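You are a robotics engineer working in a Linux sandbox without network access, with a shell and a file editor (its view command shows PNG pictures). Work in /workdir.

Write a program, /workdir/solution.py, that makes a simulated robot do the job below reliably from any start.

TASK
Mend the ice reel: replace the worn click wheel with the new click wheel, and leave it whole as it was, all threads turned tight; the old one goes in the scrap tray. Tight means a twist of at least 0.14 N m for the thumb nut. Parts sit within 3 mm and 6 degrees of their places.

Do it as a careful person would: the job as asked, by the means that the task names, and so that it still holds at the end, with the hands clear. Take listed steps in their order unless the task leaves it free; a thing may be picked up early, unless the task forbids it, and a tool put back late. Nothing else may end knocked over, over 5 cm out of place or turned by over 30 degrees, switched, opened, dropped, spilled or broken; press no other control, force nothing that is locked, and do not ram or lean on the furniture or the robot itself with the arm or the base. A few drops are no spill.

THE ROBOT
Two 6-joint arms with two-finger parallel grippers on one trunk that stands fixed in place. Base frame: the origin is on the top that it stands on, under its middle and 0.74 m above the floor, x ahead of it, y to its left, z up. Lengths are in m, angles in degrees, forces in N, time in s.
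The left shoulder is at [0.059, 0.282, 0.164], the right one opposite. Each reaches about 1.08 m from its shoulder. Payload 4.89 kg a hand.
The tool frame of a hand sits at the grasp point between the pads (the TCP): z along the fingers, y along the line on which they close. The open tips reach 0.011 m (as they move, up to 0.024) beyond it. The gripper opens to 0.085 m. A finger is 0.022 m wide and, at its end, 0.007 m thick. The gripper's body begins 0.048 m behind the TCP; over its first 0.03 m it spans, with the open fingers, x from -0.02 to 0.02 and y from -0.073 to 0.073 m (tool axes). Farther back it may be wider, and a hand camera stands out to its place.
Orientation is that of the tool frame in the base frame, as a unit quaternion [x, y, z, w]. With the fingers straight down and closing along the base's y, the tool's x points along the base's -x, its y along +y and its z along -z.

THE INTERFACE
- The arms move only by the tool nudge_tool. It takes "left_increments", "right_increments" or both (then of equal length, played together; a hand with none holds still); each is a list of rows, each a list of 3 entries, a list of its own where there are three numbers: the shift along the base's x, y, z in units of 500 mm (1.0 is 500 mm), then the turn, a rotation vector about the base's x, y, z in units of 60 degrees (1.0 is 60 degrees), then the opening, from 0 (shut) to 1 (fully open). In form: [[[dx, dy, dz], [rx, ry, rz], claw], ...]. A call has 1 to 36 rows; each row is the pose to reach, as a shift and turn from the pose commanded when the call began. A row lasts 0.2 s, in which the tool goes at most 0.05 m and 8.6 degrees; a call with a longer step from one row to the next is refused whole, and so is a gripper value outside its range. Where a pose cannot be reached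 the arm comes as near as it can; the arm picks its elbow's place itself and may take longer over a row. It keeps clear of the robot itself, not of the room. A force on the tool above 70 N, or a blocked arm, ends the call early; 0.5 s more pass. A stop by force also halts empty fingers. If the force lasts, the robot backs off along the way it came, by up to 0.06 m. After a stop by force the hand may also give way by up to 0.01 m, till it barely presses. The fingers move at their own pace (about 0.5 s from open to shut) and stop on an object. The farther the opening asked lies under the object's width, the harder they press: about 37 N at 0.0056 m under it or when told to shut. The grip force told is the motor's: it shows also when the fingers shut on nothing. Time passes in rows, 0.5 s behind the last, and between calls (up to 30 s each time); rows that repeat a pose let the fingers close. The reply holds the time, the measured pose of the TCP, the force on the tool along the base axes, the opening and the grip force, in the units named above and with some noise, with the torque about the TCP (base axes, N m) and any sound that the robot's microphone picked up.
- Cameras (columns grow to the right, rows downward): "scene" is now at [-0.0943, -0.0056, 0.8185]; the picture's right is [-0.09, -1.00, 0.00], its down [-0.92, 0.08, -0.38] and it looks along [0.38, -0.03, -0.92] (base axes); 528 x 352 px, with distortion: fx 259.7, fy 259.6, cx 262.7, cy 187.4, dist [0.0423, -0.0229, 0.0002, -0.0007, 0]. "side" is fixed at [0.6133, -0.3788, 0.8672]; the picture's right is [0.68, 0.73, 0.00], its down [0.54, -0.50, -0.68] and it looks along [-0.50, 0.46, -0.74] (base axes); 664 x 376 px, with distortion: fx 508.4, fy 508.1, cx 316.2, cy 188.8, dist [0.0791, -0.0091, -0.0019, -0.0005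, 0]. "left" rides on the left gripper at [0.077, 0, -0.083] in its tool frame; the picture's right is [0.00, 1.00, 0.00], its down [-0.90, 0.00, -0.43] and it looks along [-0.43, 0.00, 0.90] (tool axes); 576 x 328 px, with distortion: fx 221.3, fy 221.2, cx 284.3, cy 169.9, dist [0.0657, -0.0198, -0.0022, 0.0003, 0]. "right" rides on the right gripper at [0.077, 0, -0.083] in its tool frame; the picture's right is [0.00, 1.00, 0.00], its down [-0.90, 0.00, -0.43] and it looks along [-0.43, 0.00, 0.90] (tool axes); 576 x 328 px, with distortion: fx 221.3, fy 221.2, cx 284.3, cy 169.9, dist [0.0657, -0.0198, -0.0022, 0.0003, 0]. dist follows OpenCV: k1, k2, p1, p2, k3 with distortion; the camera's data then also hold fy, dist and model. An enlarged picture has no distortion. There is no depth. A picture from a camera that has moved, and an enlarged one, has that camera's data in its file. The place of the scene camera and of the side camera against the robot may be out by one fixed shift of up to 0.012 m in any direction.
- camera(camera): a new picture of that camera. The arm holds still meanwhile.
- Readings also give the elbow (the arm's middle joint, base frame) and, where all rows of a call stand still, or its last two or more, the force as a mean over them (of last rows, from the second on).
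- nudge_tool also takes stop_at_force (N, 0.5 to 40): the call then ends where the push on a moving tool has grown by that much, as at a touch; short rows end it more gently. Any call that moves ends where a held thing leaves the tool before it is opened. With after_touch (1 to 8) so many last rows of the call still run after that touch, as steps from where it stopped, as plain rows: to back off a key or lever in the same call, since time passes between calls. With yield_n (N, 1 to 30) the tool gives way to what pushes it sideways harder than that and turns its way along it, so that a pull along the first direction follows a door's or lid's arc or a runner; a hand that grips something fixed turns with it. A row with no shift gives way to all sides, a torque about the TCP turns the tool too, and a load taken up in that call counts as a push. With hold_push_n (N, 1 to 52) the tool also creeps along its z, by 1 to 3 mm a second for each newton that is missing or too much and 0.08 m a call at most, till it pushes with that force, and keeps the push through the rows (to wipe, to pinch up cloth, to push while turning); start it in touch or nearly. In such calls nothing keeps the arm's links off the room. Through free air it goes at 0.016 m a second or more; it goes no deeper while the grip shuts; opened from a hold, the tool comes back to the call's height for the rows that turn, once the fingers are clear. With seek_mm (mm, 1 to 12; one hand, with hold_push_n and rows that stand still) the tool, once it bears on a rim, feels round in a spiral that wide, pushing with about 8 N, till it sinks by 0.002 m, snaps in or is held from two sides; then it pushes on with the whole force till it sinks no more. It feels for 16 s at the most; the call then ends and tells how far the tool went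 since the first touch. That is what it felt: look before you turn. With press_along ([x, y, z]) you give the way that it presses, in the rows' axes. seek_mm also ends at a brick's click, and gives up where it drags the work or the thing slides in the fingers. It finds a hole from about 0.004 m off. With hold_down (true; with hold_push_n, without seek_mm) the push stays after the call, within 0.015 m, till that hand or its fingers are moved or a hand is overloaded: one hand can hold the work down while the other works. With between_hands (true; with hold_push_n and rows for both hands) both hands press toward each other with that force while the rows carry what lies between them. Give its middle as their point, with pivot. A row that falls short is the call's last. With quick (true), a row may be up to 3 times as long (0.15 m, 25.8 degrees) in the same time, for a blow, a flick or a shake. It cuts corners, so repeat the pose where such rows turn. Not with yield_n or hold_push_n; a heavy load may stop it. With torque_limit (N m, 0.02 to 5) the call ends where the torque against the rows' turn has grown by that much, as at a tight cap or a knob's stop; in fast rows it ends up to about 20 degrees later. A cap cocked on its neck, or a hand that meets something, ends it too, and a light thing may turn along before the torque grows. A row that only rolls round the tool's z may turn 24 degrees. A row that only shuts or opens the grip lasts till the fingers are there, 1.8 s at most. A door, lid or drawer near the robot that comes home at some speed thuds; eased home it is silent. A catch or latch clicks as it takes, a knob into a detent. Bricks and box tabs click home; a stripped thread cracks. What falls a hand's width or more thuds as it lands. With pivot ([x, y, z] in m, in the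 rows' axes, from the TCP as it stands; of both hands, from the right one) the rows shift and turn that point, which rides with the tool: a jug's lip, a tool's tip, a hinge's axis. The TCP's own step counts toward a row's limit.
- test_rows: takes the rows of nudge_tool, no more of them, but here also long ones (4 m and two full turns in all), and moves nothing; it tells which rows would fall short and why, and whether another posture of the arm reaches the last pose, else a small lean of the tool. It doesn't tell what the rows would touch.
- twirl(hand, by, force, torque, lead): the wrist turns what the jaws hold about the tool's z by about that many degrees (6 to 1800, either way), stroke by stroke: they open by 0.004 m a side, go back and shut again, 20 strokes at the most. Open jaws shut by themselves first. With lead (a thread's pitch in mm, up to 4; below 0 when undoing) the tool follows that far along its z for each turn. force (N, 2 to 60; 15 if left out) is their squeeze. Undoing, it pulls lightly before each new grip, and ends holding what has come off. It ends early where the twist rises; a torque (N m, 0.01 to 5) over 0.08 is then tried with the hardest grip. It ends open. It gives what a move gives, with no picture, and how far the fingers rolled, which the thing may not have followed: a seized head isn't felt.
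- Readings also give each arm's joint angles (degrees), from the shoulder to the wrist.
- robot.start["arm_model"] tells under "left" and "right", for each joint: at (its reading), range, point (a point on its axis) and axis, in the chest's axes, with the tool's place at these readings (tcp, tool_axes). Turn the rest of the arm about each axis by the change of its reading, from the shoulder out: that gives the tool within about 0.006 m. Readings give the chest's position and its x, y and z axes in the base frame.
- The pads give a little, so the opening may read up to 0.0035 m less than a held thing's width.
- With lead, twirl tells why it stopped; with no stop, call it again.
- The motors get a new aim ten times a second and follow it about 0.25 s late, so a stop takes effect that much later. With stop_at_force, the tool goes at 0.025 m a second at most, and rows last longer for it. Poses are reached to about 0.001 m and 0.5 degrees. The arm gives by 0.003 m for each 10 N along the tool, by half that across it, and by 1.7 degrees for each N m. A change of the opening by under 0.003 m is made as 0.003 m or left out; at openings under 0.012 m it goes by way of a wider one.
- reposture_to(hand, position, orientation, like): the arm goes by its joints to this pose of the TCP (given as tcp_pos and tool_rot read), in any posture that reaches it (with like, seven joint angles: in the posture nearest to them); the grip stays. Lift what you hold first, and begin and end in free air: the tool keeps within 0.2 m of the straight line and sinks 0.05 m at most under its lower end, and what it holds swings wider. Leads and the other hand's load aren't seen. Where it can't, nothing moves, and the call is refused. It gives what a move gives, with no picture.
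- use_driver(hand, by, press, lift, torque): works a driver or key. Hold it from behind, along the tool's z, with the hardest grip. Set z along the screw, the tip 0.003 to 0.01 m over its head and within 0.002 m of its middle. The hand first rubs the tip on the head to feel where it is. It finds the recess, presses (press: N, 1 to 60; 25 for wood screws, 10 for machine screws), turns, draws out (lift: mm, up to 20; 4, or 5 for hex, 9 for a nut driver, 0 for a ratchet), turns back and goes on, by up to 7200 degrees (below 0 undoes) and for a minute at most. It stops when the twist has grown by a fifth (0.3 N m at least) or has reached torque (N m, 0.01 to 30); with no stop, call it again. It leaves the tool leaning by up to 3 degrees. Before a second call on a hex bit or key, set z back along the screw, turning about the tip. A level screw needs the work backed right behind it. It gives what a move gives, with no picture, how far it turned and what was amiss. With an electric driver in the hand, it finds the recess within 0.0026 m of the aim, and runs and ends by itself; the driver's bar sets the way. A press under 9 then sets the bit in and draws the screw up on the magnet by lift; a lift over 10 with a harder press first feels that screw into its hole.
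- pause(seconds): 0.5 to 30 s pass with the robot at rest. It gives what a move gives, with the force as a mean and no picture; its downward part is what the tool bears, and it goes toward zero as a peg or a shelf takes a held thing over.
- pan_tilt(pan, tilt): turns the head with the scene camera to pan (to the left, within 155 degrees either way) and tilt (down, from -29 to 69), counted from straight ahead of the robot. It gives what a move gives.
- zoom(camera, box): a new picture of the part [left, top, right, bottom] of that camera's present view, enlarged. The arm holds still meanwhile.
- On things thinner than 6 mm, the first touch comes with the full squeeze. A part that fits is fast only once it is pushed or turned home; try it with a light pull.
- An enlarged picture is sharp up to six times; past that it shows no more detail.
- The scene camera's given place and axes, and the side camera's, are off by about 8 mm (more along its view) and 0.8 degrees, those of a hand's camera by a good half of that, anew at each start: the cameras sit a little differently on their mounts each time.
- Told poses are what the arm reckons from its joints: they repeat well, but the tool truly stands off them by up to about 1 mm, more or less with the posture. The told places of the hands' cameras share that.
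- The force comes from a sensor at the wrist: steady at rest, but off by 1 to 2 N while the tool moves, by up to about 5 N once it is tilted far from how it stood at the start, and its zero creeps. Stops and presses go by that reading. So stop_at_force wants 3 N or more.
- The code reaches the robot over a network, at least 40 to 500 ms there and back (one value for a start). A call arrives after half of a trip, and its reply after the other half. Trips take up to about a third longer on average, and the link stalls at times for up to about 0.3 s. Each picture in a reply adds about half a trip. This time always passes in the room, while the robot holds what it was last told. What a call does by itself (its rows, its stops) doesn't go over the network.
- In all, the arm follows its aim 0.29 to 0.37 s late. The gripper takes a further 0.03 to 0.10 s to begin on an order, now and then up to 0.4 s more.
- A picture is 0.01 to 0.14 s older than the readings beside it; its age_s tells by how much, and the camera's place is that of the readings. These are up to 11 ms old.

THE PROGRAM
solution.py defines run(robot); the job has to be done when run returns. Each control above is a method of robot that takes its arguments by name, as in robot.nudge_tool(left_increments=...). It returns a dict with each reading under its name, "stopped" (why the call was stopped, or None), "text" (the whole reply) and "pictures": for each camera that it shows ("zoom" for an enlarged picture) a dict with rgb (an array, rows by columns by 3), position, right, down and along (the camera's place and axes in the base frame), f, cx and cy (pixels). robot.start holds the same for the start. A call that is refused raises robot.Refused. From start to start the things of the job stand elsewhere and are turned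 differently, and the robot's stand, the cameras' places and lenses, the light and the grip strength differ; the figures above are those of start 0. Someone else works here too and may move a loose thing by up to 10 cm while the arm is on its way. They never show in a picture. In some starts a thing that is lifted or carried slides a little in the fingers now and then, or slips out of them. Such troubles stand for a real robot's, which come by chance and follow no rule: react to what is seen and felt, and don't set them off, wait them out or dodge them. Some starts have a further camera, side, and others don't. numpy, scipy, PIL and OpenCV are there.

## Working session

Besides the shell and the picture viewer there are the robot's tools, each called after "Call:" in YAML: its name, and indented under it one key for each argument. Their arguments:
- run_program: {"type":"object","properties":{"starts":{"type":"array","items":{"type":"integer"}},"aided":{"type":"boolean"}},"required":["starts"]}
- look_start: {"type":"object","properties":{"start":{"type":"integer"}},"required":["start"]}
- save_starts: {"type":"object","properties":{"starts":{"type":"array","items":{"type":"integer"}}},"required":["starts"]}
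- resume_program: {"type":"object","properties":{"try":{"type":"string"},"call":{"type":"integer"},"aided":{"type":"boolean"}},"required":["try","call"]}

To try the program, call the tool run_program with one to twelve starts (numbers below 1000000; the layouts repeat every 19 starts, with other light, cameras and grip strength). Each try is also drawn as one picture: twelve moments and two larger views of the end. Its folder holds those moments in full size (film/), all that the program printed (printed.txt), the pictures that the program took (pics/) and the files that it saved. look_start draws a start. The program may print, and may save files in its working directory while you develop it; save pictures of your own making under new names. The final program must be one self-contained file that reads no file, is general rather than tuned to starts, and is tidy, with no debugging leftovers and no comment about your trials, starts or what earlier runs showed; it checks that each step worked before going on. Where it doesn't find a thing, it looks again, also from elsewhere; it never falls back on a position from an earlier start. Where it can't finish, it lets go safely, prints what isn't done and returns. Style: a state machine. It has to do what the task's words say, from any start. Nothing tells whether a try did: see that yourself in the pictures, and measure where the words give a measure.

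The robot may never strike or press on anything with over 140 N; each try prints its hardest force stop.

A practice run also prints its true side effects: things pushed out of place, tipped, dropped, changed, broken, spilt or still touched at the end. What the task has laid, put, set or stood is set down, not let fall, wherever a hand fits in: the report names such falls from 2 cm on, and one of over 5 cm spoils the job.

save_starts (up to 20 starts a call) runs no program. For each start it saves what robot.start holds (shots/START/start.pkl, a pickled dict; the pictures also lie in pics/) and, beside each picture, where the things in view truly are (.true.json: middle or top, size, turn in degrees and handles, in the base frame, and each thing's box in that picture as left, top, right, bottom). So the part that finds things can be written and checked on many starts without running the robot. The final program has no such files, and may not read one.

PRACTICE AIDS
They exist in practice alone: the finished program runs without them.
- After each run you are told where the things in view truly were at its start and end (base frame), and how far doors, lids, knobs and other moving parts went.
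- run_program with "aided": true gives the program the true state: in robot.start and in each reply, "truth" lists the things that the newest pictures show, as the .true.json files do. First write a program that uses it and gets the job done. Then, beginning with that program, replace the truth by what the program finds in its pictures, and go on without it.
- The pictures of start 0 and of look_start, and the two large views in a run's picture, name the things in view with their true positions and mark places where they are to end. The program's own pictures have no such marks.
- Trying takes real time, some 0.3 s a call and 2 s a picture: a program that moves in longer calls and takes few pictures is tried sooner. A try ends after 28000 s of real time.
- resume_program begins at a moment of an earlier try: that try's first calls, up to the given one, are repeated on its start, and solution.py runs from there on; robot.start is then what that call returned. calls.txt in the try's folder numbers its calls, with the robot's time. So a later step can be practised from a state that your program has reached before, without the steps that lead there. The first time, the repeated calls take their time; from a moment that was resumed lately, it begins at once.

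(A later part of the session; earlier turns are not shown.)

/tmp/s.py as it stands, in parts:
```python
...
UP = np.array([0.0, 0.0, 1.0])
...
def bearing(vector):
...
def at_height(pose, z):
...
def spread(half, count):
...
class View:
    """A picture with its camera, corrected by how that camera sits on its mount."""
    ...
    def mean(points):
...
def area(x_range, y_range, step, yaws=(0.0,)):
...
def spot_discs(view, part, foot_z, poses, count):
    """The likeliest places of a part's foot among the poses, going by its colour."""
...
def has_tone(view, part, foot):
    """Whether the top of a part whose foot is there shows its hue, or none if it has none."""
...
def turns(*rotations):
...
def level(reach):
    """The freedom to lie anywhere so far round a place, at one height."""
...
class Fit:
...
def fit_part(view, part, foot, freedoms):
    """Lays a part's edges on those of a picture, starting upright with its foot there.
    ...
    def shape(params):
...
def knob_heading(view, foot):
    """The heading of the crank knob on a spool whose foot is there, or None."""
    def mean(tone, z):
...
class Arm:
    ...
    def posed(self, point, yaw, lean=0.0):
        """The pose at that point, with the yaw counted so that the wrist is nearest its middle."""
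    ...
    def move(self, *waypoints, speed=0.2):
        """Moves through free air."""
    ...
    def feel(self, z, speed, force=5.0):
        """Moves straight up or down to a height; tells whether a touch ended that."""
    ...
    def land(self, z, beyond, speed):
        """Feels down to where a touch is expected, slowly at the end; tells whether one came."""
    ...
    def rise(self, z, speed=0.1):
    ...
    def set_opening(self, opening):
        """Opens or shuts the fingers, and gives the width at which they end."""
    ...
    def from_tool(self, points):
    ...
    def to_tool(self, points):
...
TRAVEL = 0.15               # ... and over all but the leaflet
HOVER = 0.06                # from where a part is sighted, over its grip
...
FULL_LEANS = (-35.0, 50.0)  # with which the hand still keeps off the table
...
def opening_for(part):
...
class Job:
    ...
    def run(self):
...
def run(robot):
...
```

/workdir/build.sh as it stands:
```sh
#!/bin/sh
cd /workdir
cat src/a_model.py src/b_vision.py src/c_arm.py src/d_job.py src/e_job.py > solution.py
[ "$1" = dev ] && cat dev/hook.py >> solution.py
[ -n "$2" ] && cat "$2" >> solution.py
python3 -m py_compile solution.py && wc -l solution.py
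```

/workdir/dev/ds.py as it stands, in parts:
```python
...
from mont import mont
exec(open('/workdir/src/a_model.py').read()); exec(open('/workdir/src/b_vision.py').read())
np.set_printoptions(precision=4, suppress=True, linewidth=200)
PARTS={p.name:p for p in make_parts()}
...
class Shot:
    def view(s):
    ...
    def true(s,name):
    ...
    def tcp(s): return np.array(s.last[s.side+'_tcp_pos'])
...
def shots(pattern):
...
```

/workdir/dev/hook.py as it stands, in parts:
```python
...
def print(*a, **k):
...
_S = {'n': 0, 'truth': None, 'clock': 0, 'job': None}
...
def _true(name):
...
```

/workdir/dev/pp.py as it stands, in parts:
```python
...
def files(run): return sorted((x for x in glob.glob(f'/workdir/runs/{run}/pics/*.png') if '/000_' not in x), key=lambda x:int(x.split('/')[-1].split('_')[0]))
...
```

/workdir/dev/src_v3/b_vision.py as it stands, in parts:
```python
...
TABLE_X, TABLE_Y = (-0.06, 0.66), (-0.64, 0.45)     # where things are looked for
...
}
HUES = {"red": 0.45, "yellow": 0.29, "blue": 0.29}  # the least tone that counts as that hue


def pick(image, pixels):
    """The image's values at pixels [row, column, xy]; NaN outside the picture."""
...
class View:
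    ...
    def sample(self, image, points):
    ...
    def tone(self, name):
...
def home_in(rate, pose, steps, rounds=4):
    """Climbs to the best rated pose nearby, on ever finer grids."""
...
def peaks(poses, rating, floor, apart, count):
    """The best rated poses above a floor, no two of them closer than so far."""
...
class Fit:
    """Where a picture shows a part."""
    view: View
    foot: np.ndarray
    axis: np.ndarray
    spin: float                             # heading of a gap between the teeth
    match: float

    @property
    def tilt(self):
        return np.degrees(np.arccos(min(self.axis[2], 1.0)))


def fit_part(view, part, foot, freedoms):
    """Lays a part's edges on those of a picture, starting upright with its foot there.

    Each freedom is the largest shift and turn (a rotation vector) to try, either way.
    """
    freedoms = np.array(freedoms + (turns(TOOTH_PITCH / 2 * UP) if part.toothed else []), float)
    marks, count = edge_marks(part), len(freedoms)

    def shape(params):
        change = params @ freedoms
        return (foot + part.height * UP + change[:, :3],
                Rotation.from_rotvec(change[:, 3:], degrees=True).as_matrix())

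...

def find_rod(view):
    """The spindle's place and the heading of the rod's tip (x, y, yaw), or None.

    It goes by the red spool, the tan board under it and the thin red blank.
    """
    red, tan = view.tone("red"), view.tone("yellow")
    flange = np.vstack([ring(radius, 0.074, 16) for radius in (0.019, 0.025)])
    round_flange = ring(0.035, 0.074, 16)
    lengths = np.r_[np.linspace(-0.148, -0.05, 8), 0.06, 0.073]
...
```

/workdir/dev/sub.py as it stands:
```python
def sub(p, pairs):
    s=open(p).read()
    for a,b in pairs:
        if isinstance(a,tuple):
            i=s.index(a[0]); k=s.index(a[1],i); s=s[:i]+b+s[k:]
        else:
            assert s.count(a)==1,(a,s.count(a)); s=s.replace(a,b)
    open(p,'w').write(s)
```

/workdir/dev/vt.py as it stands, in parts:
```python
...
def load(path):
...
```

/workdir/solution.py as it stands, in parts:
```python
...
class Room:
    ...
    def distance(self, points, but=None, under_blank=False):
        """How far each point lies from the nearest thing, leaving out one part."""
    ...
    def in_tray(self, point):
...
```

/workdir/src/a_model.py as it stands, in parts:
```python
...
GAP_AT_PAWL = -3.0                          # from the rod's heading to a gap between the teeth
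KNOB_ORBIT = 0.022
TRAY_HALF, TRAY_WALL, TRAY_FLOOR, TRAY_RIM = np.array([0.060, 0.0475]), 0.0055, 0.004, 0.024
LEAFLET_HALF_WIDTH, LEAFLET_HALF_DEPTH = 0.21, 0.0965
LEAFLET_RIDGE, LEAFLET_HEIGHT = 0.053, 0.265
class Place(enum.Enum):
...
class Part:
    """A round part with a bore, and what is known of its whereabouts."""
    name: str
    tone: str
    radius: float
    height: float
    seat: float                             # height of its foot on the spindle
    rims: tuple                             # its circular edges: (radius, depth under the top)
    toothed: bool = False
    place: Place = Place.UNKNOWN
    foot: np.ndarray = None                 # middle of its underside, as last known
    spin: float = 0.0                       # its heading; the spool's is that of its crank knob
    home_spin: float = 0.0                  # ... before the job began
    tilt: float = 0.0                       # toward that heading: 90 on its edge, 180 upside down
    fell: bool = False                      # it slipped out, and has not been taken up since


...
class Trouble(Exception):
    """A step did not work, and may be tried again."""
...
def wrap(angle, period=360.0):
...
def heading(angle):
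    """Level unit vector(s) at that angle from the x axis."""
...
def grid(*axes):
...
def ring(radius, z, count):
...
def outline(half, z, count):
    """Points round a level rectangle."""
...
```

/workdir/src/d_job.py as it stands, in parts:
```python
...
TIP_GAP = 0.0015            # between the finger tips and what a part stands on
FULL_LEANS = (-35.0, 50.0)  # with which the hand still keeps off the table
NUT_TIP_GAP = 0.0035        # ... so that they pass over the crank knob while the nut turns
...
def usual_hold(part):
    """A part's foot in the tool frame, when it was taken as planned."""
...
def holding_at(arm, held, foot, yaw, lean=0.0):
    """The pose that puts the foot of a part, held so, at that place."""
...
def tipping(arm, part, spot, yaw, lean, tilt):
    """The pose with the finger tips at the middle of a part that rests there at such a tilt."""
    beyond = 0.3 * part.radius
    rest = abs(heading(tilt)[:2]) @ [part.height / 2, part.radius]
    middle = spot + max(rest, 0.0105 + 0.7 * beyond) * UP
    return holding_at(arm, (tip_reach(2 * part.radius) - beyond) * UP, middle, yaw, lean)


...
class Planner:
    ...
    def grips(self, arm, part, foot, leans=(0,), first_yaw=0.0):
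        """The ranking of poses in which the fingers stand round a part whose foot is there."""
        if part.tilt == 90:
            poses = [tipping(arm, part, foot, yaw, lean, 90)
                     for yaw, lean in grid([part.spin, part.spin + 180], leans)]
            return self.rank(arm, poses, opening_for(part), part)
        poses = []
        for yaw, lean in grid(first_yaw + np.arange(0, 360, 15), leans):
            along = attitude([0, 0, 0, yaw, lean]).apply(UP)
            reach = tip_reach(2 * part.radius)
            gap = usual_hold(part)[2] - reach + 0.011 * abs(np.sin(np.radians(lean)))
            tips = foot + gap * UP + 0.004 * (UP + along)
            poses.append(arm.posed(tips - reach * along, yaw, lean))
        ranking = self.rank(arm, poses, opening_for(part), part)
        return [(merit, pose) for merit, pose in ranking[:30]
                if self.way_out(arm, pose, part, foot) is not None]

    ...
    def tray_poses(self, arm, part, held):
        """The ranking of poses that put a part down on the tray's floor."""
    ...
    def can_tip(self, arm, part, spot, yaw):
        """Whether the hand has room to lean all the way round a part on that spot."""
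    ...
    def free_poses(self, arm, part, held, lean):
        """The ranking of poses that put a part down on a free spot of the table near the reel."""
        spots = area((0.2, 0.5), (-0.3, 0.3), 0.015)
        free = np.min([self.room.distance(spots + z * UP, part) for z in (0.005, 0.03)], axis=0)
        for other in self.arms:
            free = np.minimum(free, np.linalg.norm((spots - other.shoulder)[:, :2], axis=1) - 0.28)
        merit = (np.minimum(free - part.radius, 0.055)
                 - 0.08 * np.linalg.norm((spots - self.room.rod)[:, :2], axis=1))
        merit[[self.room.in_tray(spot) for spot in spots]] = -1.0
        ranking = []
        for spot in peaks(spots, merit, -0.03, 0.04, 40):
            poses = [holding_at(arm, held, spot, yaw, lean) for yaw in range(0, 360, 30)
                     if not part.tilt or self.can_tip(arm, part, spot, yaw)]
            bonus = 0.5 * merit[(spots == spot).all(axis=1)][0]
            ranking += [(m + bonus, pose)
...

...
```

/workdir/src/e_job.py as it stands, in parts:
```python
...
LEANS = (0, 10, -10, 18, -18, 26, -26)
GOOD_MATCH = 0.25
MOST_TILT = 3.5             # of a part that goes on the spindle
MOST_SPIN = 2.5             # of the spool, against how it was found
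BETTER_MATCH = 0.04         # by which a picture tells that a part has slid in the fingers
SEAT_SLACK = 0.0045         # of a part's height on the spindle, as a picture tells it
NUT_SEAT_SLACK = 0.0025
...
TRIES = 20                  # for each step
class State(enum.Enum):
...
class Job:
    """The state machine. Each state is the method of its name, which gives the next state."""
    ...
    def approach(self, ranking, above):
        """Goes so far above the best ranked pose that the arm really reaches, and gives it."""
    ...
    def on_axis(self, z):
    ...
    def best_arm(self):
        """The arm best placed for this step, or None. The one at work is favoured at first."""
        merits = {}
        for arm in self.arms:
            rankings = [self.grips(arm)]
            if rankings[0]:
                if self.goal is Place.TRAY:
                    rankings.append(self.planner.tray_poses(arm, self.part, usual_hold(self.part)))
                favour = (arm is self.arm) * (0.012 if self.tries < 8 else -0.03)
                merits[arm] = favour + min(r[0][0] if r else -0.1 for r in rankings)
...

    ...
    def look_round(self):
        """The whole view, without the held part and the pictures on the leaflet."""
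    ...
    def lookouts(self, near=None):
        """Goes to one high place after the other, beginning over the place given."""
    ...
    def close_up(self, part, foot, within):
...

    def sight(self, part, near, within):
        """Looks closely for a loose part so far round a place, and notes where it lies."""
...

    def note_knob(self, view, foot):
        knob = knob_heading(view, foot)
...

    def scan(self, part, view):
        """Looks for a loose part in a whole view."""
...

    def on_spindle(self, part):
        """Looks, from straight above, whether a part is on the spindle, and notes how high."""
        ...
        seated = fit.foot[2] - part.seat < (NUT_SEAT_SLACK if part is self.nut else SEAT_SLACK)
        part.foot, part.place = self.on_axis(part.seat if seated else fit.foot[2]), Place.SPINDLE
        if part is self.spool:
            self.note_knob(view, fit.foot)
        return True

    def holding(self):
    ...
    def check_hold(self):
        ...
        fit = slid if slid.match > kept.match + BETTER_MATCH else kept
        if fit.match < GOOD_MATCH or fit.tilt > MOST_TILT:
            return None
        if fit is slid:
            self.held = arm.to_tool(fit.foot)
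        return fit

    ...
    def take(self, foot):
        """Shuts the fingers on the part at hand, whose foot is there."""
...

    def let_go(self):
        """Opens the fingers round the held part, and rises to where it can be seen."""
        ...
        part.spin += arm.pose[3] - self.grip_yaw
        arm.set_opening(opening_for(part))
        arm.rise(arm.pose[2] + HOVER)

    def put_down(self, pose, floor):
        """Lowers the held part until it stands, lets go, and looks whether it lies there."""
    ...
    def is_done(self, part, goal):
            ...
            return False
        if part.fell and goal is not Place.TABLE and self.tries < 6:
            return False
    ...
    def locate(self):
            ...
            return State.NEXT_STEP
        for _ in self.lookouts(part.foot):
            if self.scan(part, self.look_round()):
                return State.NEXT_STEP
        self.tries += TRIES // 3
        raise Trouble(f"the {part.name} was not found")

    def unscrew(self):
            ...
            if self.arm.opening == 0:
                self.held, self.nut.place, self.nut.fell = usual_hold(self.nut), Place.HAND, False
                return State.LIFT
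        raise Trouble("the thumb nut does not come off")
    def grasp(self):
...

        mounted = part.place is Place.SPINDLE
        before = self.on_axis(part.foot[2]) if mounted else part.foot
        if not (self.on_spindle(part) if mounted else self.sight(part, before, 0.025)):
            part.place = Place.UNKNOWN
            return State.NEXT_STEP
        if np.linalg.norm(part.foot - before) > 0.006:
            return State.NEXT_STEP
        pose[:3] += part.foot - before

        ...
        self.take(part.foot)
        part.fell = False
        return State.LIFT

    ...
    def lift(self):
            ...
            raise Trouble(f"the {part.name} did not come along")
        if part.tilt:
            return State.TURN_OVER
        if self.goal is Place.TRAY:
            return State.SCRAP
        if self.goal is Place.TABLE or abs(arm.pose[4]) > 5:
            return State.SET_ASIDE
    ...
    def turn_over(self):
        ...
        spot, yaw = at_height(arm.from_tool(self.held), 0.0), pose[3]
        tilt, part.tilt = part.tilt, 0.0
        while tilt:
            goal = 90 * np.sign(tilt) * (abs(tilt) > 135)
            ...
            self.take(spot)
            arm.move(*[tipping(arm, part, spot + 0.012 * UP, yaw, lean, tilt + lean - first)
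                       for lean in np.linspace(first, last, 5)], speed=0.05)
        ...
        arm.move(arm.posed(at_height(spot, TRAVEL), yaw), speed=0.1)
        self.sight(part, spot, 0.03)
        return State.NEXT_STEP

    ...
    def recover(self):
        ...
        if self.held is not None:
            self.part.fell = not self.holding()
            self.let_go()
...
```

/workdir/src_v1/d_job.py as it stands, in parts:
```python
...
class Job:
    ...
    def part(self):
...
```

View /tmp/a.png

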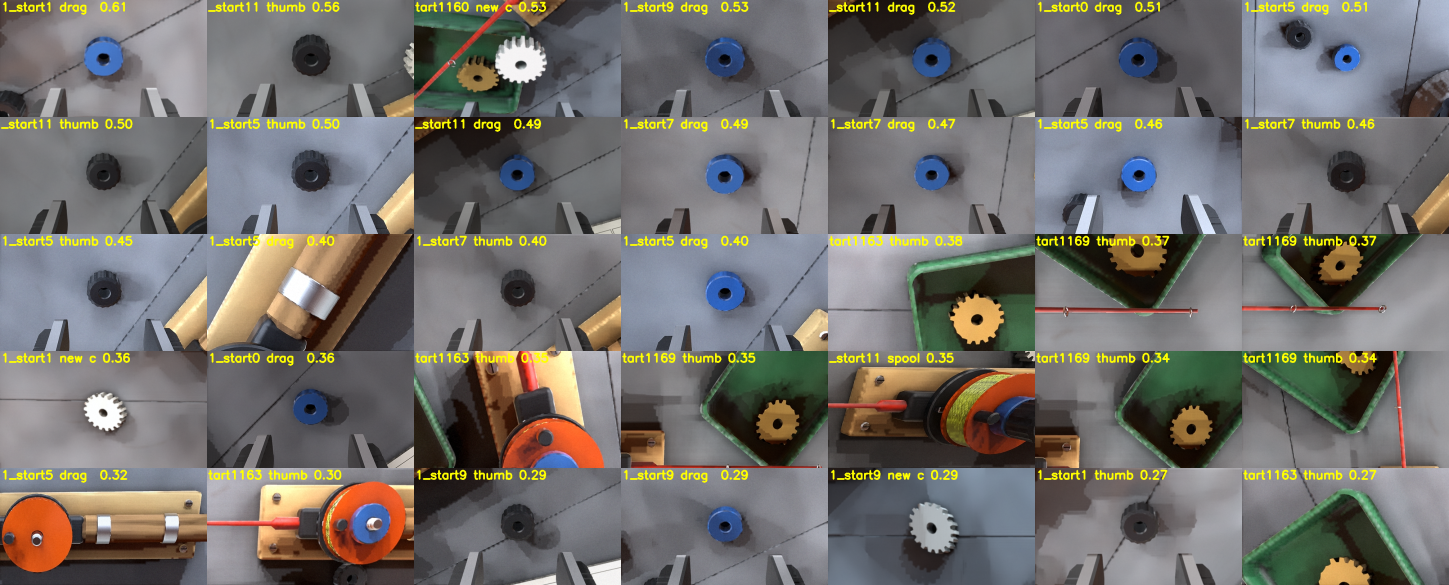

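```bash
cd /workdir && cat > dev/t30.py <<'E'
import sys, time, multiprocessing as mp; sys.path.insert(0,'dev')
from ds import *
p=PARTS['spool']
def mid(v,p):
    c=np.array(v.picture['rgb'].shape[1::-1])/2; d=np.array([(c[0]-v.picture['cx'])/v.picture['f'],(c[1]-v.picture['cy'])/v.picture['f'],1])@v.axes
    return at_height(v.position+d*(p.height-v.position[2])/d[2],0.)
def test(v,near,within):
    poses = area(near[0] + spread(within, 2), near[1] + spread(within, 2), 0.0015)
    F=[fit_part(v,p,f,level(0.006)) for f in [near,*spot_discs(v,p,0.,poses,2)]]
    f=max(F,key=lambda f:f.match)
    t0=time.time()
    ray=f.foot+p.height*UP-v.position
    g=fit_part(v,p,f.foot+0.0064*ray/ray[2],level(0.003)+turns((15,0,0),(0,15,0)))
    return f.match,has_tone(v,p,f.foot),knob_heading(v,f.foot),g.match,g.tilt,bearing(-g.axis),time.time()-t0,g.foot+g.axis*p.height/2
J=[s for s in shots('0[12]*') if s.zoom and not s.run.startswith(('025','011')) and any(c['fn']=='spot_discs' and c['a'][0]=='spool' for c in s.calls) and any(c['fn']=='has_tone' and c['r'] for c in s.calls)]
def one(i):
    s=J[i]; v=s.view(); return (s.run,s.n,s.state,s.tcp[2])+test(v,mid(v,p),0.02)
with mp.Pool(2) as P: R=P.map(one,range(len(J)),10)
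print(len(R),'gain',np.percentile([r[7]-r[4] for r in R],[50,90,100]),'tilt',np.percentile([r[8] for r in R],[50,90,100]), 'time',np.mean([r[10] for r in R]))
for r in R:
    if r[6] is None or r[7]>r[4]: print(r[:3],f'z{r[3]:.2f} m {r[4]:.2f} knob {r[6]} tilted m {r[7]:.2f} tilt {r[8]:.0f}')
for x in files('024_start5700'):
    n=int(x.split('/')[-1].split('_')[0])
    if n>=203 and 'zoom' in x and n!=229:
        q=json.load(open(x[:-4]+'.json')); q['rgb']=cv2.imread(x)[...,::-1].copy(); v=View(q)
        r=test(v,mid(v,p),0.02); print(n,f'm {r[0]:.2f} {r[1]} knob {r[2]} tilted m {r[3]:.2f} tilt {r[4]:.0f} up-side {r[5]:.0f}',r[7])
E
OMP_NUM_THREADS=1 OPENBLAS_NUM_THREADS=1 python3 dev/t30.py 2>&1 | tail -50
```

```text
175 gain [-0.1825  0.2778  0.4385] tilt [ 5.7782 13.0679 19.1358] time 0.37344177518572125
('016_start1160', 28, 'locate') z0.26 m 0.54 knob -66.50618107034263 tilted m 0.61 tilt 5
('016_start1161', 34, 'locate') z0.26 m 0.33 knob -77.73574906278161 tilted m 0.59 tilt 19
('016_start1161', 43, 'grasp') z0.08 m 0.28 knob -82.06668352500236 tilted m 0.43 tilt 18
('016_start1161', 48, 'locate') z0.26 m 0.27 knob None tilted m 0.62 tilt 13
('016_start1161', 49, 'grasp') z0.08 m 0.29 knob None tilted m 0.62 tilt 13
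('016_start1161', 51, 'set_aside') z0.08 m 0.28 knob None tilted m 0.61 tilt 13
('016_start1161', 52, 'grasp') z0.08 m 0.28 knob None tilted m 0.65 tilt 13
('016_start1161', 54, 'set_aside') z0.08 m 0.30 knob None tilted m 0.66 tilt 14
('016_start1161', 55, 'grasp') z0.08 m 0.30 knob None tilted m 0.65 tilt 14
('016_start1161', 57, 'set_aside') z0.08 m 0.28 knob None tilted m 0.64 tilt 14
('016_start1161', 58, 'grasp') z0.08 m 0.32 knob None tilted m 0.64 tilt 13
('016_start1161', 61, 'set_aside') z0.08 m 0.29 knob None tilted m 0.70 tilt 14
('016_start1161', 62, 'grasp') z0.08 m 0.32 knob None tilted m 0.43 tilt 6
('016_start1161', 63, 'grasp') z0.08 m 0.30 knob None tilted m 0.69 tilt 15
('016_start1161', 64, 'grasp') z0.08 m 0.30 knob None tilted m 0.41 tilt 8
('016_start1161', 65, 'grasp') z0.08 m 0.29 knob None tilted m 0.71 tilt 14
('016_start1161', 66, 'grasp') z0.08 m 0.29 knob None tilted m 0.40 tilt 10
('016_start1161', 67, 'grasp') z0.08 m 0.31 knob None tilted m 0.71 tilt 13
('016_start1161', 68, 'grasp') z0.08 m 0.30 knob None tilted m 0.39 tilt 12
('016_start1161', 69, 'grasp') z0.08 m 0.29 knob None tilted m 0.73 tilt 15
('016_start1161', 70, 'grasp') z0.08 m 0.31 knob None tilted m 0.40 tilt 9
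('016_start1161', 71, 'grasp') z0.08 m 0.31 knob None tilted m 0.69 tilt 14
('016_start1161', 72, 'grasp') z0.08 m 0.33 knob None tilted m 0.39 tilt 8
('016_start1161', 73, 'grasp') z0.08 m 0.31 knob None tilted m 0.74 tilt 14
('016_start1173', 50, 'locate') z0.26 m 0.26 knob -83.05307882561497 tilted m 0.59 tilt 17
('016_start1173', 54, 'locate') z0.26 m 0.29 knob -79.46307254045215 tilted m 0.58 tilt 17
('016_start1173', 58, 'locate') z0.26 m 0.28 knob -79.4035421370864 tilted m 0.60 tilt 17
('016_start1173', 59, 'grasp') z0.08 m 0.28 knob -90.18311993582894 tilted m 0.51 tilt 16
('016_start1173', 142, 'locate') z0.24 m 0.25 knob -114.35475893397349 tilted m 0.33 tilt 4
203 m 0.37 True knob None tilted m 0.60 tilt 13 up-side -43 [0.2942 0.2315 0.0177]
208 m 0.33 True knob None tilted m 0.45 tilt 9 up-side -53 [0.2955 0.23   0.0175]
212 m 0.32 True knob None tilted m 0.46 tilt 10 up-side -47 [0.2957 0.2303 0.0176]
222 m 0.33 True knob 112.25675849363532 tilted m 0.61 tilt 16 up-side -56 [0.2952 0.2309 0.0178]
237 m 0.31 True knob None tilted m 0.58 tilt 14 up-side -45 [0.3299 0.1957 0.0177]
248 m 0.31 True knob None tilted m 0.40 tilt 6 up-side 34 [0.3311 0.1951 0.0175]
257 m 0.34 True knob None tilted m 0.60 tilt 15 up-side -47 [0.3308 0.1967 0.0178]
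268 m 0.28 True knob None tilted m 0.56 tilt 19 up-side -19 [0.3301 0.1954 0.018 ]
278 m 0.34 True knob None tilted m 0.63 tilt 15 up-side -46 [0.3309 0.1967 0.0178]
289 m 0.28 True knob None tilted m 0.56 tilt 19 up-side -22 [0.3301 0.1954 0.018 ]
298 m 0.35 True knob None tilted m 0.68 tilt 15 up-side -46 [0.3309 0.1966 0.0178]
309 m 0.29 True knob None tilted m 0.40 tilt 14 up-side -73 [0.3309 0.1953 0.0177]
319 m 0.33 True knob None tilted m 0.66 tilt 15 up-side -47 [0.3309 0.1966 0.0178]
329 m 0.30 True knob None tilted m 0.39 tilt 11 up-side -72 [0.3309 0.1956 0.0176]
339 m 0.32 True knob None tilted m 0.61 tilt 16 up-side -47 [0.3301 0.1956 0.0178]
350 m 0.30 True knob None tilted m 0.40 tilt 6 up-side 26 [0.331  0.1945 0.0175]
359 m 0.33 True knob None tilted m 0.63 tilt 15 up-side -46 [0.3308 0.1969 0.0178]
```

```bash
cd /workdir && python3 - <<'E'
import sys; sys.path.insert(0,'dev')
from sub import sub
sub('src/a_model.py',[("KNOB_ORBIT = 0.022\n","KNOB_ORBIT = 0.022\nPROPPED = 14.0                              # the slope of a spool that lies upside down on its knob\n"),
("""    fell: bool = False                      # it slipped out, and has not been taken up since
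""","""    slipped: bool = False                   # in the fingers, and has not been taken up flat since

    def resting_height(self, tilt):
        \"\"\"How high its middle lies over the table at such a tilt.\"\"\"
        return abs(heading(tilt)[:2]) @ [self.height / 2, self.radius]
""")])
sub('src/b_vision.py',[
('''def fit_part(view, part, foot, freedoms):
    """Lays a part's edges on those of a picture, starting upright with its foot there.

    Each freedom is the largest shift and turn (a rotation vector) to try, either way.
    """''','''def fit_part(view, part, foot, freedoms, slope=0.0):
    """Lays a part's edges on those of a picture, starting upright with its foot there.

    Each freedom is the largest shift and turn to try, either way. These turns, and the slope
    that comes on top of them, are rotation vectors about the middle of the part's top.
    """'''),
("Rotation.from_rotvec(change[:, 3:], degrees=True)","Rotation.from_rotvec(change[:, 3:] + slope, degrees=True)"),
('''def find_rod(view):''','''def best_fit(fits):
    return max(fits, key=lambda fit: fit.match, default=None)


def fit_on_knob(view, spool, foot):
    """The fit of a spool that lies upside down near that place."""
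    raised = foot + (2 * spool.resting_height(PROPPED) - spool.height) / 2 * UP
    fit = best_fit(fit_part(view, spool, raised, level(0.007) + turns(4 * heading(way)),
                            PROPPED * heading(way + 90)) for way in range(0, 360, 30))
    middle = fit.foot + spool.height / 2 * fit.axis
    return Fit(view, at_height(middle, foot[2]), -fit.axis, 0.0, fit.match)


def spot_on_edge(view, part, places, count):
    """The likeliest poses (x, y, spin) of a part that stands on its edge at one of the places."""
    image = view.tone("yellow" if part.name == "spool" else part.tone)

    def silhouette(poses, margin):
        middles, axes = poses * [1, 1, 0] + part.radius * UP, heading(poses[:, 2])
        sights = middles - view.position
        across = np.cross(sights, axes)
        across /= np.linalg.norm(across, axis=1, keepdims=True)
        back = np.cross(across, axes) * np.sign((sights * axes).sum(axis=1, keepdims=True))
        radius, half = part.radius + margin, part.height / 2 + margin
        rim = ring(radius, 0.0, 26)
        rim[:, 2] = half * np.sign(rim[:, 1].round(6))
        points = np.vstack([rim, grid([-radius, radius], [0.0], spread(0.6 * half, 2))])
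        return middles[:, None] + points @ np.stack([across, back, axes], axis=1)

    def rate(poses):
        """By how much the tone steps down along the fainter part of the outline."""
        inside, outside = (view.sample(image, silhouette(poses, m)) for m in (-MM, MM))
        return np.sort(np.nan_to_num(inside - outside), axis=1)[:, :NN].mean(axis=1)

    spins = np.arange(0, 180, 20)
    ratings = [np.concatenate([rate(c + spin * UP) for c in np.array_split(places, 8)])
               for spin in spins]
    poses = places + spins[np.argmax(ratings, axis=0), None] * UP
    rough = peaks(poses, np.max(ratings, axis=0), FLOOR, 1.5 * part.radius, count)
    return [(home_in(rate, pose, (0.001, 0.001, 5.0)), rate) for pose in rough]


def find_rod(view):''')])
E
sed -i 's/(2 \* spool.resting_height(PROPPED) - spool.height) \/ 2 \* UP/(spool.resting_height(PROPPED) - spool.height \/ 2) * UP/' src/b_vision.py
cat > dev/t31.py <<'E'
import sys, time, multiprocessing as mp; sys.path.insert(0,'dev')
from ds import *
def mid(v,p):
    c=np.array(v.picture['rgb'].shape[1::-1])/2; d=np.array([(c[0]-v.picture['cx'])/v.picture['f'],(c[1]-v.picture['cy'])/v.picture['f'],1])@v.axes
    return at_height(v.position+d*(p.height-v.position[2])/d[2],0.)
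J=[]
for s in shots('0[12]*'):
    if s.run.startswith('011'): continue
    if s.run.startswith('025'):
        if s.state.startswith('data'): J.append((s,s.state[5:],'edge' if s.zoom else 'whole'))
        continue
    k=[c for c in s.calls if c['fn']=='spot_discs']
    if s.zoom and k and not any(c['r'] for c in s.calls if c['fn']=='has_tone') and s.n%2: J.append((s,k[0]['a'][0],'absent'))
FLOOR=-1
def one(i):
    global MM,NN
    s,name,kind=J[i]; p=PARTS[name]; v=s.view(); near=mid(v,p); t=s.true(name); out=[]
    if kind=='absent':
        tr=s.true('scrap tray')
        if t and np.linalg.norm(t[0][:2]-near[:2])<0.04: return None
        if tr and np.linalg.norm(tr[0][:2]-near[:2])<0.085: return None
    for MM,NN in V:
        w=0.02 if kind=='edge' else 0.008
        places=area(near[0]+spread(w,2),near[1]+spread(w,2),0.0015) if kind!='whole' else area((0.1,0.6),(-0.4,0.4),0.003)
        t0=time.time(); R=spot_on_edge(v,p,places,1 if kind!='whole' else 5)
        errs=[np.linalg.norm(r[0][:2]-t[0][:2]) if t else np.nan for r in R]; k=int(np.argmin(errs)) if t else 0
        out.append((R[k][1](R[k][0][None])[0],errs[k]*1000,abs(wrap(R[k][0][2]-90,180)),k,time.time()-t0))
    return name,kind,out,s.run,s.n
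V=[(0.002,15),(0.002,21),(0.0015,21),(0.0025,21)]
with mp.Pool(2) as P: R=[r for r in P.map(one,range(len(J)),5) if r]
pickle.dump(R,open('/tmp/R2.pkl','wb'))
for j,v in enumerate(V):
  print(v)
  for name in sorted(PARTS):
    g=lambda kind:np.array([r[2][j] for r in R if r[0]==name and r[1]==kind]).reshape(-1,5)
    e,a,w=g('edge'),g('absent'),g('whole')
    print(' ',name[:5],len(e) and f'edge min {e[:,0].min():.2f} med {np.median(e[:,0]):.2f} err {np.nanmax(e[:,1]):.1f} ang {e[:,2].max():.0f}', len(a) and f'| absent {len(a)} {np.percentile(a[:,0],[50,90,100]).round(2)}', len(w) and f'| whole min {w[:,0].min():.2f} err {np.nanmax(w[:,1]):.0f} rank {w[:,3].max():.0f} t {w[:,4].mean():.1f}')
E
time OMP_NUM_THREADS=1 OPENBLAS_NUM_THREADS=1 python3 dev/t31.py 2>&1 | tail -30
```

```text
multiprocessing.pool.RemoteTraceback: 
"""
Traceback (most recent call last):
  File "/workdir/dev/t31.py", line 25, in one
    t0=time.time(); R=spot_on_edge(v,p,places,1 if kind!='whole' else 5)
                      ~~~~~~~~~~~~^^^^^^^^^^^^^^^^^^^^^^^^^^^^^^^^^^^^^^
  File "<string>", line 291, in spot_on_edge
  File "<string>", line 287, in rate
NameError: name 'MM' is not defined
"""

The above exception was the direct cause of the following exception:

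Traceback (most recent call last):
  File "/workdir/dev/t31.py", line 30, in <module>
    with mp.Pool(2) as P: R=[r for r in P.map(one,range(len(J)),5) if r]
                                        ~~~~~^^^^^^^^^^^^^^^^^^^^^
NameError: name 'MM' is not defined
real	0m3.258s
user	0m3.560s
sys	0m0.469s
```

```bash
cd /workdir && sed -i 's/^    for MM,NN in V:/    for MM,NN in V:\n        spot_on_edge.__globals__.update(MM=MM,NN=NN,FLOOR=-1)/' dev/t31.py && time OMP_NUM_THREADS=1 OPENBLAS_NUM_THREADS=1 python3 dev/t31.py 2>&1 | grep -v -i warn | tail -30
```

```text
(0.002, 15)
  drag  edge min 0.30 med 0.48 err 3.0 ang 9 | absent 1 [0. 0. 0.] | whole min 0.19 err 4 rank 0 t 3.0
  new c edge min 0.26 med 0.33 err 3.8 ang 28 | absent 2 [0.01 0.02 0.02] | whole min 0.17 err 6 rank 3 t 2.8
  spool edge min 0.20 med 0.44 err 6.3 ang 3 | absent 17 [0.02 0.08 0.08] | whole min 0.24 err 7 rank 0 t 2.9
  thumb edge min 0.22 med 0.38 err 3.6 ang 86 | absent 61 [0.16 0.34 0.47] | whole min 0.21 err 178 rank 4 t 3.0
  worn  0 | absent 76 [0.1  0.18 0.35] 0
(0.002, 21)
  drag  edge min 0.37 med 0.54 err 2.9 ang 9 | absent 1 [0. 0. 0.] | whole min 0.24 err 3 rank 0 t 3.2
  new c edge min 0.35 med 0.42 err 3.7 ang 25 | absent 2 [0.04 0.06 0.06] | whole min 0.25 err 5 rank 2 t 2.8
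  spool edge min 0.31 med 0.53 err 6.1 ang 3 | absent 17 [0.05 0.18 0.2 ] | whole min 0.27 err 7 rank 0 t 2.9
  thumb edge min 0.30 med 0.48 err 3.1 ang 48 | absent 61 [0.27 0.45 0.57] | whole min 0.31 err 178 rank 4 t 3.1
  worn  0 | absent 76 [0.16 0.32 0.53] 0
(0.0015, 21)
  drag  edge min 0.33 med 0.47 err 2.6 ang 4 | absent 1 [0. 0. 0.] | whole min 0.19 err 3 rank 0 t 3.1
  new c edge min 0.28 med 0.37 err 9.3 ang 28 | absent 2 [0.04 0.04 0.05] | whole min 0.20 err 5 rank 3 t 3.0
  spool edge min 0.29 med 0.47 err 6.6 ang 4 | absent 17 [0.03 0.16 0.2 ] | whole min 0.21 err 7 rank 0 t 2.8
  thumb edge min 0.28 med 0.42 err 3.5 ang 49 | absent 61 [0.22 0.34 0.48] | whole min 0.19 err 157 rank 4 t 3.1
  worn  0 | absent 76 [0.13 0.29 0.44] 0
(0.0025, 21)
  drag  edge min 0.39 med 0.59 err 3.4 ang 22 | absent 1 [0. 0. 0.] | whole min 0.29 err 3 rank 0 t 2.9
  new c edge min 0.44 med 0.48 err 4.3 ang 28 | absent 2 [0.05 0.07 0.07] | whole min 0.31 err 6 rank 1 t 3.1
  spool edge min 0.39 med 0.58 err 6.4 ang 6 | absent 17 [0.06 0.18 0.23] | whole min 0.32 err 7 rank 0 t 2.8
  thumb edge min 0.31 med 0.51 err 4.0 ang 89 | absent 61 [0.33 0.56 0.67] | whole min 0.39 err 178 rank 4 t 3.1
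  worn  0 | absent 76 [0.2  0.33 0.61] 0
real	3m35.465s
user	6m27.161s
sys	0m1.454s
```

```bash
cd /workdir && python3 - <<'E'
import sys; sys.path.insert(0,'dev')
from sub import sub
sub('src/b_vision.py',[(('def spot_on_edge(','def find_rod('),'''def fit_lying(view, part, near, places):
    """The best fit of a part that lies near a place, or at one of some others; or None."""
    feet = [near, *spot_discs(view, part, near[2], places, 2)]
    fits = [fit_part(view, part, foot, level(0.006)) for foot in feet]
    fit = best_fit(fit for fit in fits if has_tone(view, part, fit.foot))
    if fit and part.name == "spool" and knob_heading(view, fit.foot) is None:
        propped = fit_on_knob(view, part, fit.foot)
        fit = propped if propped.match > fit.match + BETTER_MATCH else fit
    return fit if fit and fit.match > GOOD_MATCH else None


def fits_on_edge(view, part, places, count):
    """The best fits of a part that stands on its edge at one of the places, by its outline."""
    image = view.tone("yellow" if part.name == "spool" else part.tone)

    def silhouette(poses, margin):
        middles, axes = poses * [1, 1, 0] + part.radius * UP, heading(poses[:, 2])
        sights = middles - view.position
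        across = np.cross(sights, axes)
        across /= np.linalg.norm(across, axis=1, keepdims=True)
        back = np.cross(across, axes) * np.sign((sights * axes).sum(axis=1, keepdims=True))
        radius, half = part.radius + margin, part.height / 2 + margin
        rim = ring(radius, 0.0, 36)
        rim[:, 2] = half * np.sign(rim[:, 1])
        points = np.vstack([rim, grid([-radius, radius], [0.0], spread(0.8 * half, 4))])
        return middles[:, None] + points @ np.stack([across, back, axes], axis=1)

    def rate(poses):
        inside, outside = (view.sample(image, silhouette(poses, m)) for m in spread(0.0015, 2))
        return np.nan_to_num(np.clip(inside - outside, -0.4, 0.4)).mean(axis=1)

    chunks = [chunk + spin * UP for spin in range(0, 180, 20) for chunk in np.array_split(places, 6)]
    rating = np.concatenate([rate(chunk) for chunk in chunks])
    rough = peaks(np.vstack(chunks), rating, 0.15, 1.5 * part.radius, count)
    homed = [home_in(rate, pose, (0.0007, 0.0007, 5.0), 3) for pose in rough]
    return [Fit(view, at_height(pose, 0.0), heading(pose[2]), 0.0, rate(pose[None])[0])
            for pose in homed]


'''),
('HUES = {"red": 0.45, "yellow": 0.29, "blue": 0.29}  # the least tone that counts as that hue\n','''HUES = {"red": 0.45, "yellow": 0.29, "blue": 0.29}  # the least tone that counts as that hue
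GOOD_MATCH = 0.25                           # of a part's edges with those of a picture
BETTER_MATCH = 0.04                         # by which a less likely fit has to win
''')])
sub('src/d_job.py',[("FULL_LEANS = (-35.0, 50.0)","FULL_LEANS = (-35.0, 40.0)"),
("""    rest = abs(heading(tilt)[:2]) @ [part.height / 2, part.radius]
    middle = spot + max(rest, 0.0105 + 0.7 * beyond) * UP""","""    middle = spot + max(part.resting_height(tilt), 0.0105 + 0.7 * beyond) * UP"""),
("""        if part.tilt == 90:
            poses = [tipping(arm, part, foot, yaw, lean, 90)""","""        if part.tilt:
            poses = [tipping(arm, part, foot, yaw, lean, part.tilt)"""),
("""            poses = [holding_at(arm, held, spot, yaw, lean) for yaw in range(0, 360, 30)
                     if not part.tilt or self.can_tip(arm, part, spot, yaw)]
""","""            yaws = range(0, 360, 30)
            if part.tilt:
                yaws = [yaw for yaw in range(0, 360, 10) if self.can_tip(arm, part, spot, yaw)]
            poses = [holding_at(arm, held, spot, yaw, lean) for yaw in yaws]
""")])
sub('src/e_job.py',[("GOOD_MATCH = 0.25\n",""),("BETTER_MATCH = 0.04         # by which a picture tells that a part has slid in the fingers\n",""),
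(("    def sight(self, part, near, within):","    def note_knob("),'''    def sight(self, part, near, within, on_edge=False):
        """Looks closely for a loose part so far round a place, and notes where and how it lies."""
        near = at_height(near, TRAY_FLOOR if self.room.in_tray(near) else 0.0)
        view = self.close_up(part, near, within)
        places = area(near[0] + spread(within, 2), near[1] + spread(within, 2), 0.0015)
        fit = fit_lying(view, part, near, places)
        if fit is None and on_edge and not self.room.in_tray(near):
            fit = best_fit(fits_on_edge(view, part, places, 1))
        if fit is None or fit.match < GOOD_MATCH:
            return False
        part.foot, part.place = fit.foot, Place.TRAY if self.room.in_tray(fit.foot) else Place.TABLE
        part.tilt = round(fit.tilt)
        if part.tilt:
            part.spin, part.slipped = bearing(fit.axis), True
        elif part is self.spool:
            self.note_knob(view, fit.foot)
        return True

'''),
(("    def scan(self, part, view):","    def on_spindle("),'''    def scan(self, part, view, on_edge=False):
        """Looks for a loose part in a whole view."""
        spots = area(TABLE_X, TABLE_Y, 0.003)
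        spots = spots[self.room.distance(spots + 0.02 * UP, part, under_blank=True) > 0]
        feet = ([fit.foot for fit in fits_on_edge(view, part, spots, 3)] if on_edge
                else spot_discs(view, part, 0.0, spots, 5))
        return any(self.sight(part, foot, 0.006, on_edge) for foot in feet)

'''),
("""                if self.goal is Place.TRAY:
                    rankings.append(self.planner.tray_poses(arm, self.part, usual_hold(self.part)))
""","""                if part.tilt:
                    rankings.append(self.planner.free_poses(arm, part, usual_hold(part), 0.0))
                elif self.goal is Place.TRAY:
                    rankings.append(self.planner.tray_poses(arm, part, usual_hold(part)))
"""),
("""        merits = {}
""","""        part, merits = self.part, {}
"""),
("""        if fit.match < GOOD_MATCH or fit.tilt > MOST_TILT:
            return None
""","""        if fit.match < GOOD_MATCH or fit.tilt > MOST_TILT:
            part.slipped = True
            return None
"""),
("if part.fell and goal","if part.slipped and goal"),
("""        for _ in self.lookouts(part.foot):
            if self.scan(part, self.look_round()):
                return State.NEXT_STEP
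        self.tries += TRIES // 3
        raise Trouble(f"the {part.name} was not found")""","""        for on_edge in (False, True):
            for _ in self.lookouts(part.foot):
                if self.scan(part, self.look_round(), on_edge):
                    return State.NEXT_STEP
        self.tries += TRIES // 3
        raise Trouble(f"the {part.name} was not found")"""),
("""                self.held, self.nut.place, self.nut.fell = usual_hold(self.nut), Place.HAND, False
""","""                self.held, self.nut.place = usual_hold(self.nut), Place.HAND
                self.nut.slipped = False
"""),
("""        mounted = part.place is Place.SPINDLE
        before = self.on_axis(part.foot[2]) if mounted else part.foot
        if not (self.on_spindle(part) if mounted else self.sight(part, before, 0.025)):
            part.place = Place.UNKNOWN
            return State.NEXT_STEP
        if np.linalg.norm(part.foot - before) > 0.006:
            return State.NEXT_STEP
""","""        mounted = part.place is Place.SPINDLE
        before, stance = self.on_axis(part.foot[2]) if mounted else part.foot, part.axis
        if not (self.on_spindle(part) if mounted else self.sight(part, before, 0.025, part.slipped)):
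            part.place = Place.UNKNOWN
            return State.NEXT_STEP
        if np.linalg.norm(part.foot - before) > 0.006 or abs(part.axis @ stance) < 0.98:
            return State.NEXT_STEP
"""),
("        part.fell = False\n","        part.slipped = bool(part.tilt)\n"),
("self.part.fell = not self.holding()","self.part.slipped |= not self.holding()"),
("""        tilt, part.tilt = part.tilt, 0.0
""","""        tilt = part.tilt if abs(wrap(self.grip_yaw - part.spin)) < 90 else -part.tilt
        part.tilt = 0
"""),
("spot + 0.012 * UP","spot + 0.016 * UP"),
("        self.sight(part, spot, 0.03)\n","        self.sight(part, spot, 0.03, on_edge=True)\n"),
("""        part.foot, part.place = self.on_axis(part.seat if seated else fit.foot[2]), Place.SPINDLE
""","""        part.foot, part.place = self.on_axis(part.seat if seated else fit.foot[2]), Place.SPINDLE
        part.tilt = 0
"""),
])
sub('src/a_model.py',[("    tilt: float = 0.0                       # toward that heading: 90 on its edge, 180 upside down\n","    tilt: int = 0                           # toward that heading: 90 on its edge, 180 upside down\n"),
("""    def resting_height(self""","""    @property
    def axis(self):
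        upright, aslant, _ = heading(self.tilt)
        return upright * UP + aslant * heading(self.spin)

    def resting_height(self""")])
E
./build.sh; grep -n "fell\b" solution.py; awk 'length>100' solution.py; sed -n 70,200p dev/hook.py
```

```text
1851 solution.py
654:FELL_SHORT = "the arm fell short"
    chunks = [chunk + spin * UP for spin in range(0, 180, 20) for chunk in np.array_split(places, 6)]
        if not (self.on_spindle(part) if mounted else self.sight(part, before, 0.025, part.slipped)):
_ap = Job.approach
def _approach(self, ranked, above):
    r = _ap(self, ranked, above); print('    approach', self.arm.side, r, 'of', len(ranked), f'merit {ranked[0][0]:.4f}'); return r
Job.approach = _approach
_ch = Job.check_hold
def _check(self, *a, **k):
    before = self.held.copy(); r = _ch(self, *a, **k); _LOG.append(dict(fn='hold', part=self.part.name, before=before, after=self.held.copy(), tcp=self.arm.tcp, rot=self.arm.rotation.as_quat(), axis=self.arm.axis, true=_true(self.part.name), fits=[e['r'] for e in _LOG if e['fn']=='fit_part'][-1:])); print('    hold mm', np.round(before*1000,1), '->', np.round(self.held*1000,1), 'w', self.arm.read('grip_width')); return r
Job.check_hold = _check
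_ml = Arm.look
def _look(self, *a, **k):
    v = _ml(self, *a, **k); _LOG.append(dict(fn='view', n=v.picture['n'], pos=v.position, axes=v.axes, mount=self.mount.copy(), hidden=np.packbits(v.hidden))); return v
Arm.look = _look
def run(robot):
    _S['t0'] = _tm.time(); _S['truth'] = robot.start.get('truth')
    try:
        Job(_Spy(robot)).run()
    finally:
        print('== end real', round(_tm.time()-_S['t0']), 'pictures', _S['n'])
        _pk.dump(_LOG, open('log.pkl', 'wb'))
```

```bash
cd /workdir && python3 - <<'E'
import sys; sys.path.insert(0,'dev')
from sub import sub
sub('src/b_vision.py',[("""    chunks = [chunk + spin * UP for spin in range(0, 180, 20) for chunk in np.array_split(places, 6)]
    rating = np.concatenate([rate(chunk) for chunk in chunks])
    rough = peaks(np.vstack(chunks), rating, 0.15, 1.5 * part.radius, count)
""","""    poses = np.vstack([places + spin * UP for spin in range(0, 180, 20)])
    rating = np.concatenate([rate(c) for c in np.array_split(poses, len(poses) // 4000 + 1)])
    rough = peaks(poses, rating, 0.15, 1.5 * part.radius, count)
""")])
sub('src/e_job.py',[("""        if not (self.on_spindle(part) if mounted else self.sight(part, before, 0.025, part.slipped)):
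""","""        seen = self.on_spindle(part) if mounted else self.sight(part, before, 0.025, part.slipped)
        if not seen:
"""),("< 0.98:","< 0.975:"),
(("    def let_go(self):","    def put_down("),'''    def release(self):
        """Opens the fingers round the held part."""
        arm, part = self.arm, self.part
        part.foot, part.place, self.held = arm.from_tool(self.held), Place.UNKNOWN, None
        part.spin += arm.pose[3] - self.grip_yaw
        arm.set_opening(opening_for(part))

    def let_go(self):
        """Releases the held part, and rises to where it can be seen."""
        self.release()
        self.arm.rise(self.arm.pose[2] + HOVER)

'''),
("""            arm.set_opening(opening_for(part))
            arm.move(*[tipping""","""            self.release()
            arm.move(*[tipping""")])
E
cat > dev/chaos5.py <<'E'
# practice only: stand parts on edge / upside down (or drop them askew), and let the program recover
def _stroke(self, spot, yaw, tilt, goal):
    arm, part = self.arm, self.part
    first, last = FULL_LEANS
    self.release()
    arm.move(*[tipping(arm, part, spot, yaw, l, tilt) for l in np.linspace(arm.pose[4], first, 5)], speed=0.05)
    self.take(spot)
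    arm.move(*[tipping(arm, part, spot + 0.02 * UP, yaw, l, tilt + l - first) for l in np.linspace(first, last + 8, 5)], speed=0.05)
    arm.feel(tipping(arm, part, spot, yaw, last + 8, goal)[2] - 0.012, 0.008)
    self.held = arm.to_tool(spot)
def _upset(self, quarter):
    arm, part, rng = self.arm, self.part, _S['rng']
    part.tilt = 90
    r = self.planner.free_poses(arm, part, self.held, arm.pose[4]); part.tilt = 0
    r = [r[i] for i in rng.permutation(len(r))]
    pose = self.approach(r, 0.04); arm.land(pose[2], 0.015, 0.025)
    spot, yaw = at_height(arm.from_tool(self.held), 0.0), pose[3]
    for k in range(quarter): _stroke(self, spot, yaw, 90 * k, 90 * k + 90)
    self.let_go(); arm.move(arm.posed(at_height(spot, TRAVEL), yaw), speed=0.1)
    print(f'CHAOS upset {part.name} x{quarter} at {spot} yaw {yaw:.0f}')
    part.slipped = True; part.foot = part.foot + rng.normal(size=3) * [0.02, 0.02, 0]
_sa = Job.set_aside; _fit = Job.fit; _st = Job.start_thread; _sc = Job.scrap; _DONE = set()
def _chaos(self, orig):
    part = self.part
    rng = _S.setdefault('rng', np.random.default_rng(int(self.robot.start['pictures']['scene']['rgb'].sum()) % 2**31))
    if part.name in _DONE or part.tilt or (part is not self.spool and rng.random() < 0.45): return orig(self)
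    if part is self.spool and orig is _sa and rng.random() < 0.5: return orig(self)
    _DONE.add(part.name)
    _upset(self, 1 + (part is self.spool and rng.random() < 0.6))
    return State.NEXT_STEP
Job.set_aside = lambda self: _chaos(self, _sa)
Job.fit = lambda self: _chaos(self, _fit)
Job.start_thread = lambda self: _chaos(self, _st)
Job.scrap = lambda self: _chaos(self, _sc)
_si = Job.sight
def _sight(self, part, near, within, on_edge=False):
    r = _si(self, part, near, within, on_edge)
    if r or on_edge: print(f'   sight {part.name} edge={on_edge} -> {r} foot {part.foot} tilt {part.tilt} spin {part.spin:.0f} true {_true(part.name)}')
    return r
Job.sight = _sight
E
./build.sh dev dev/chaos5.py
```

```text
1984 solution.py
```

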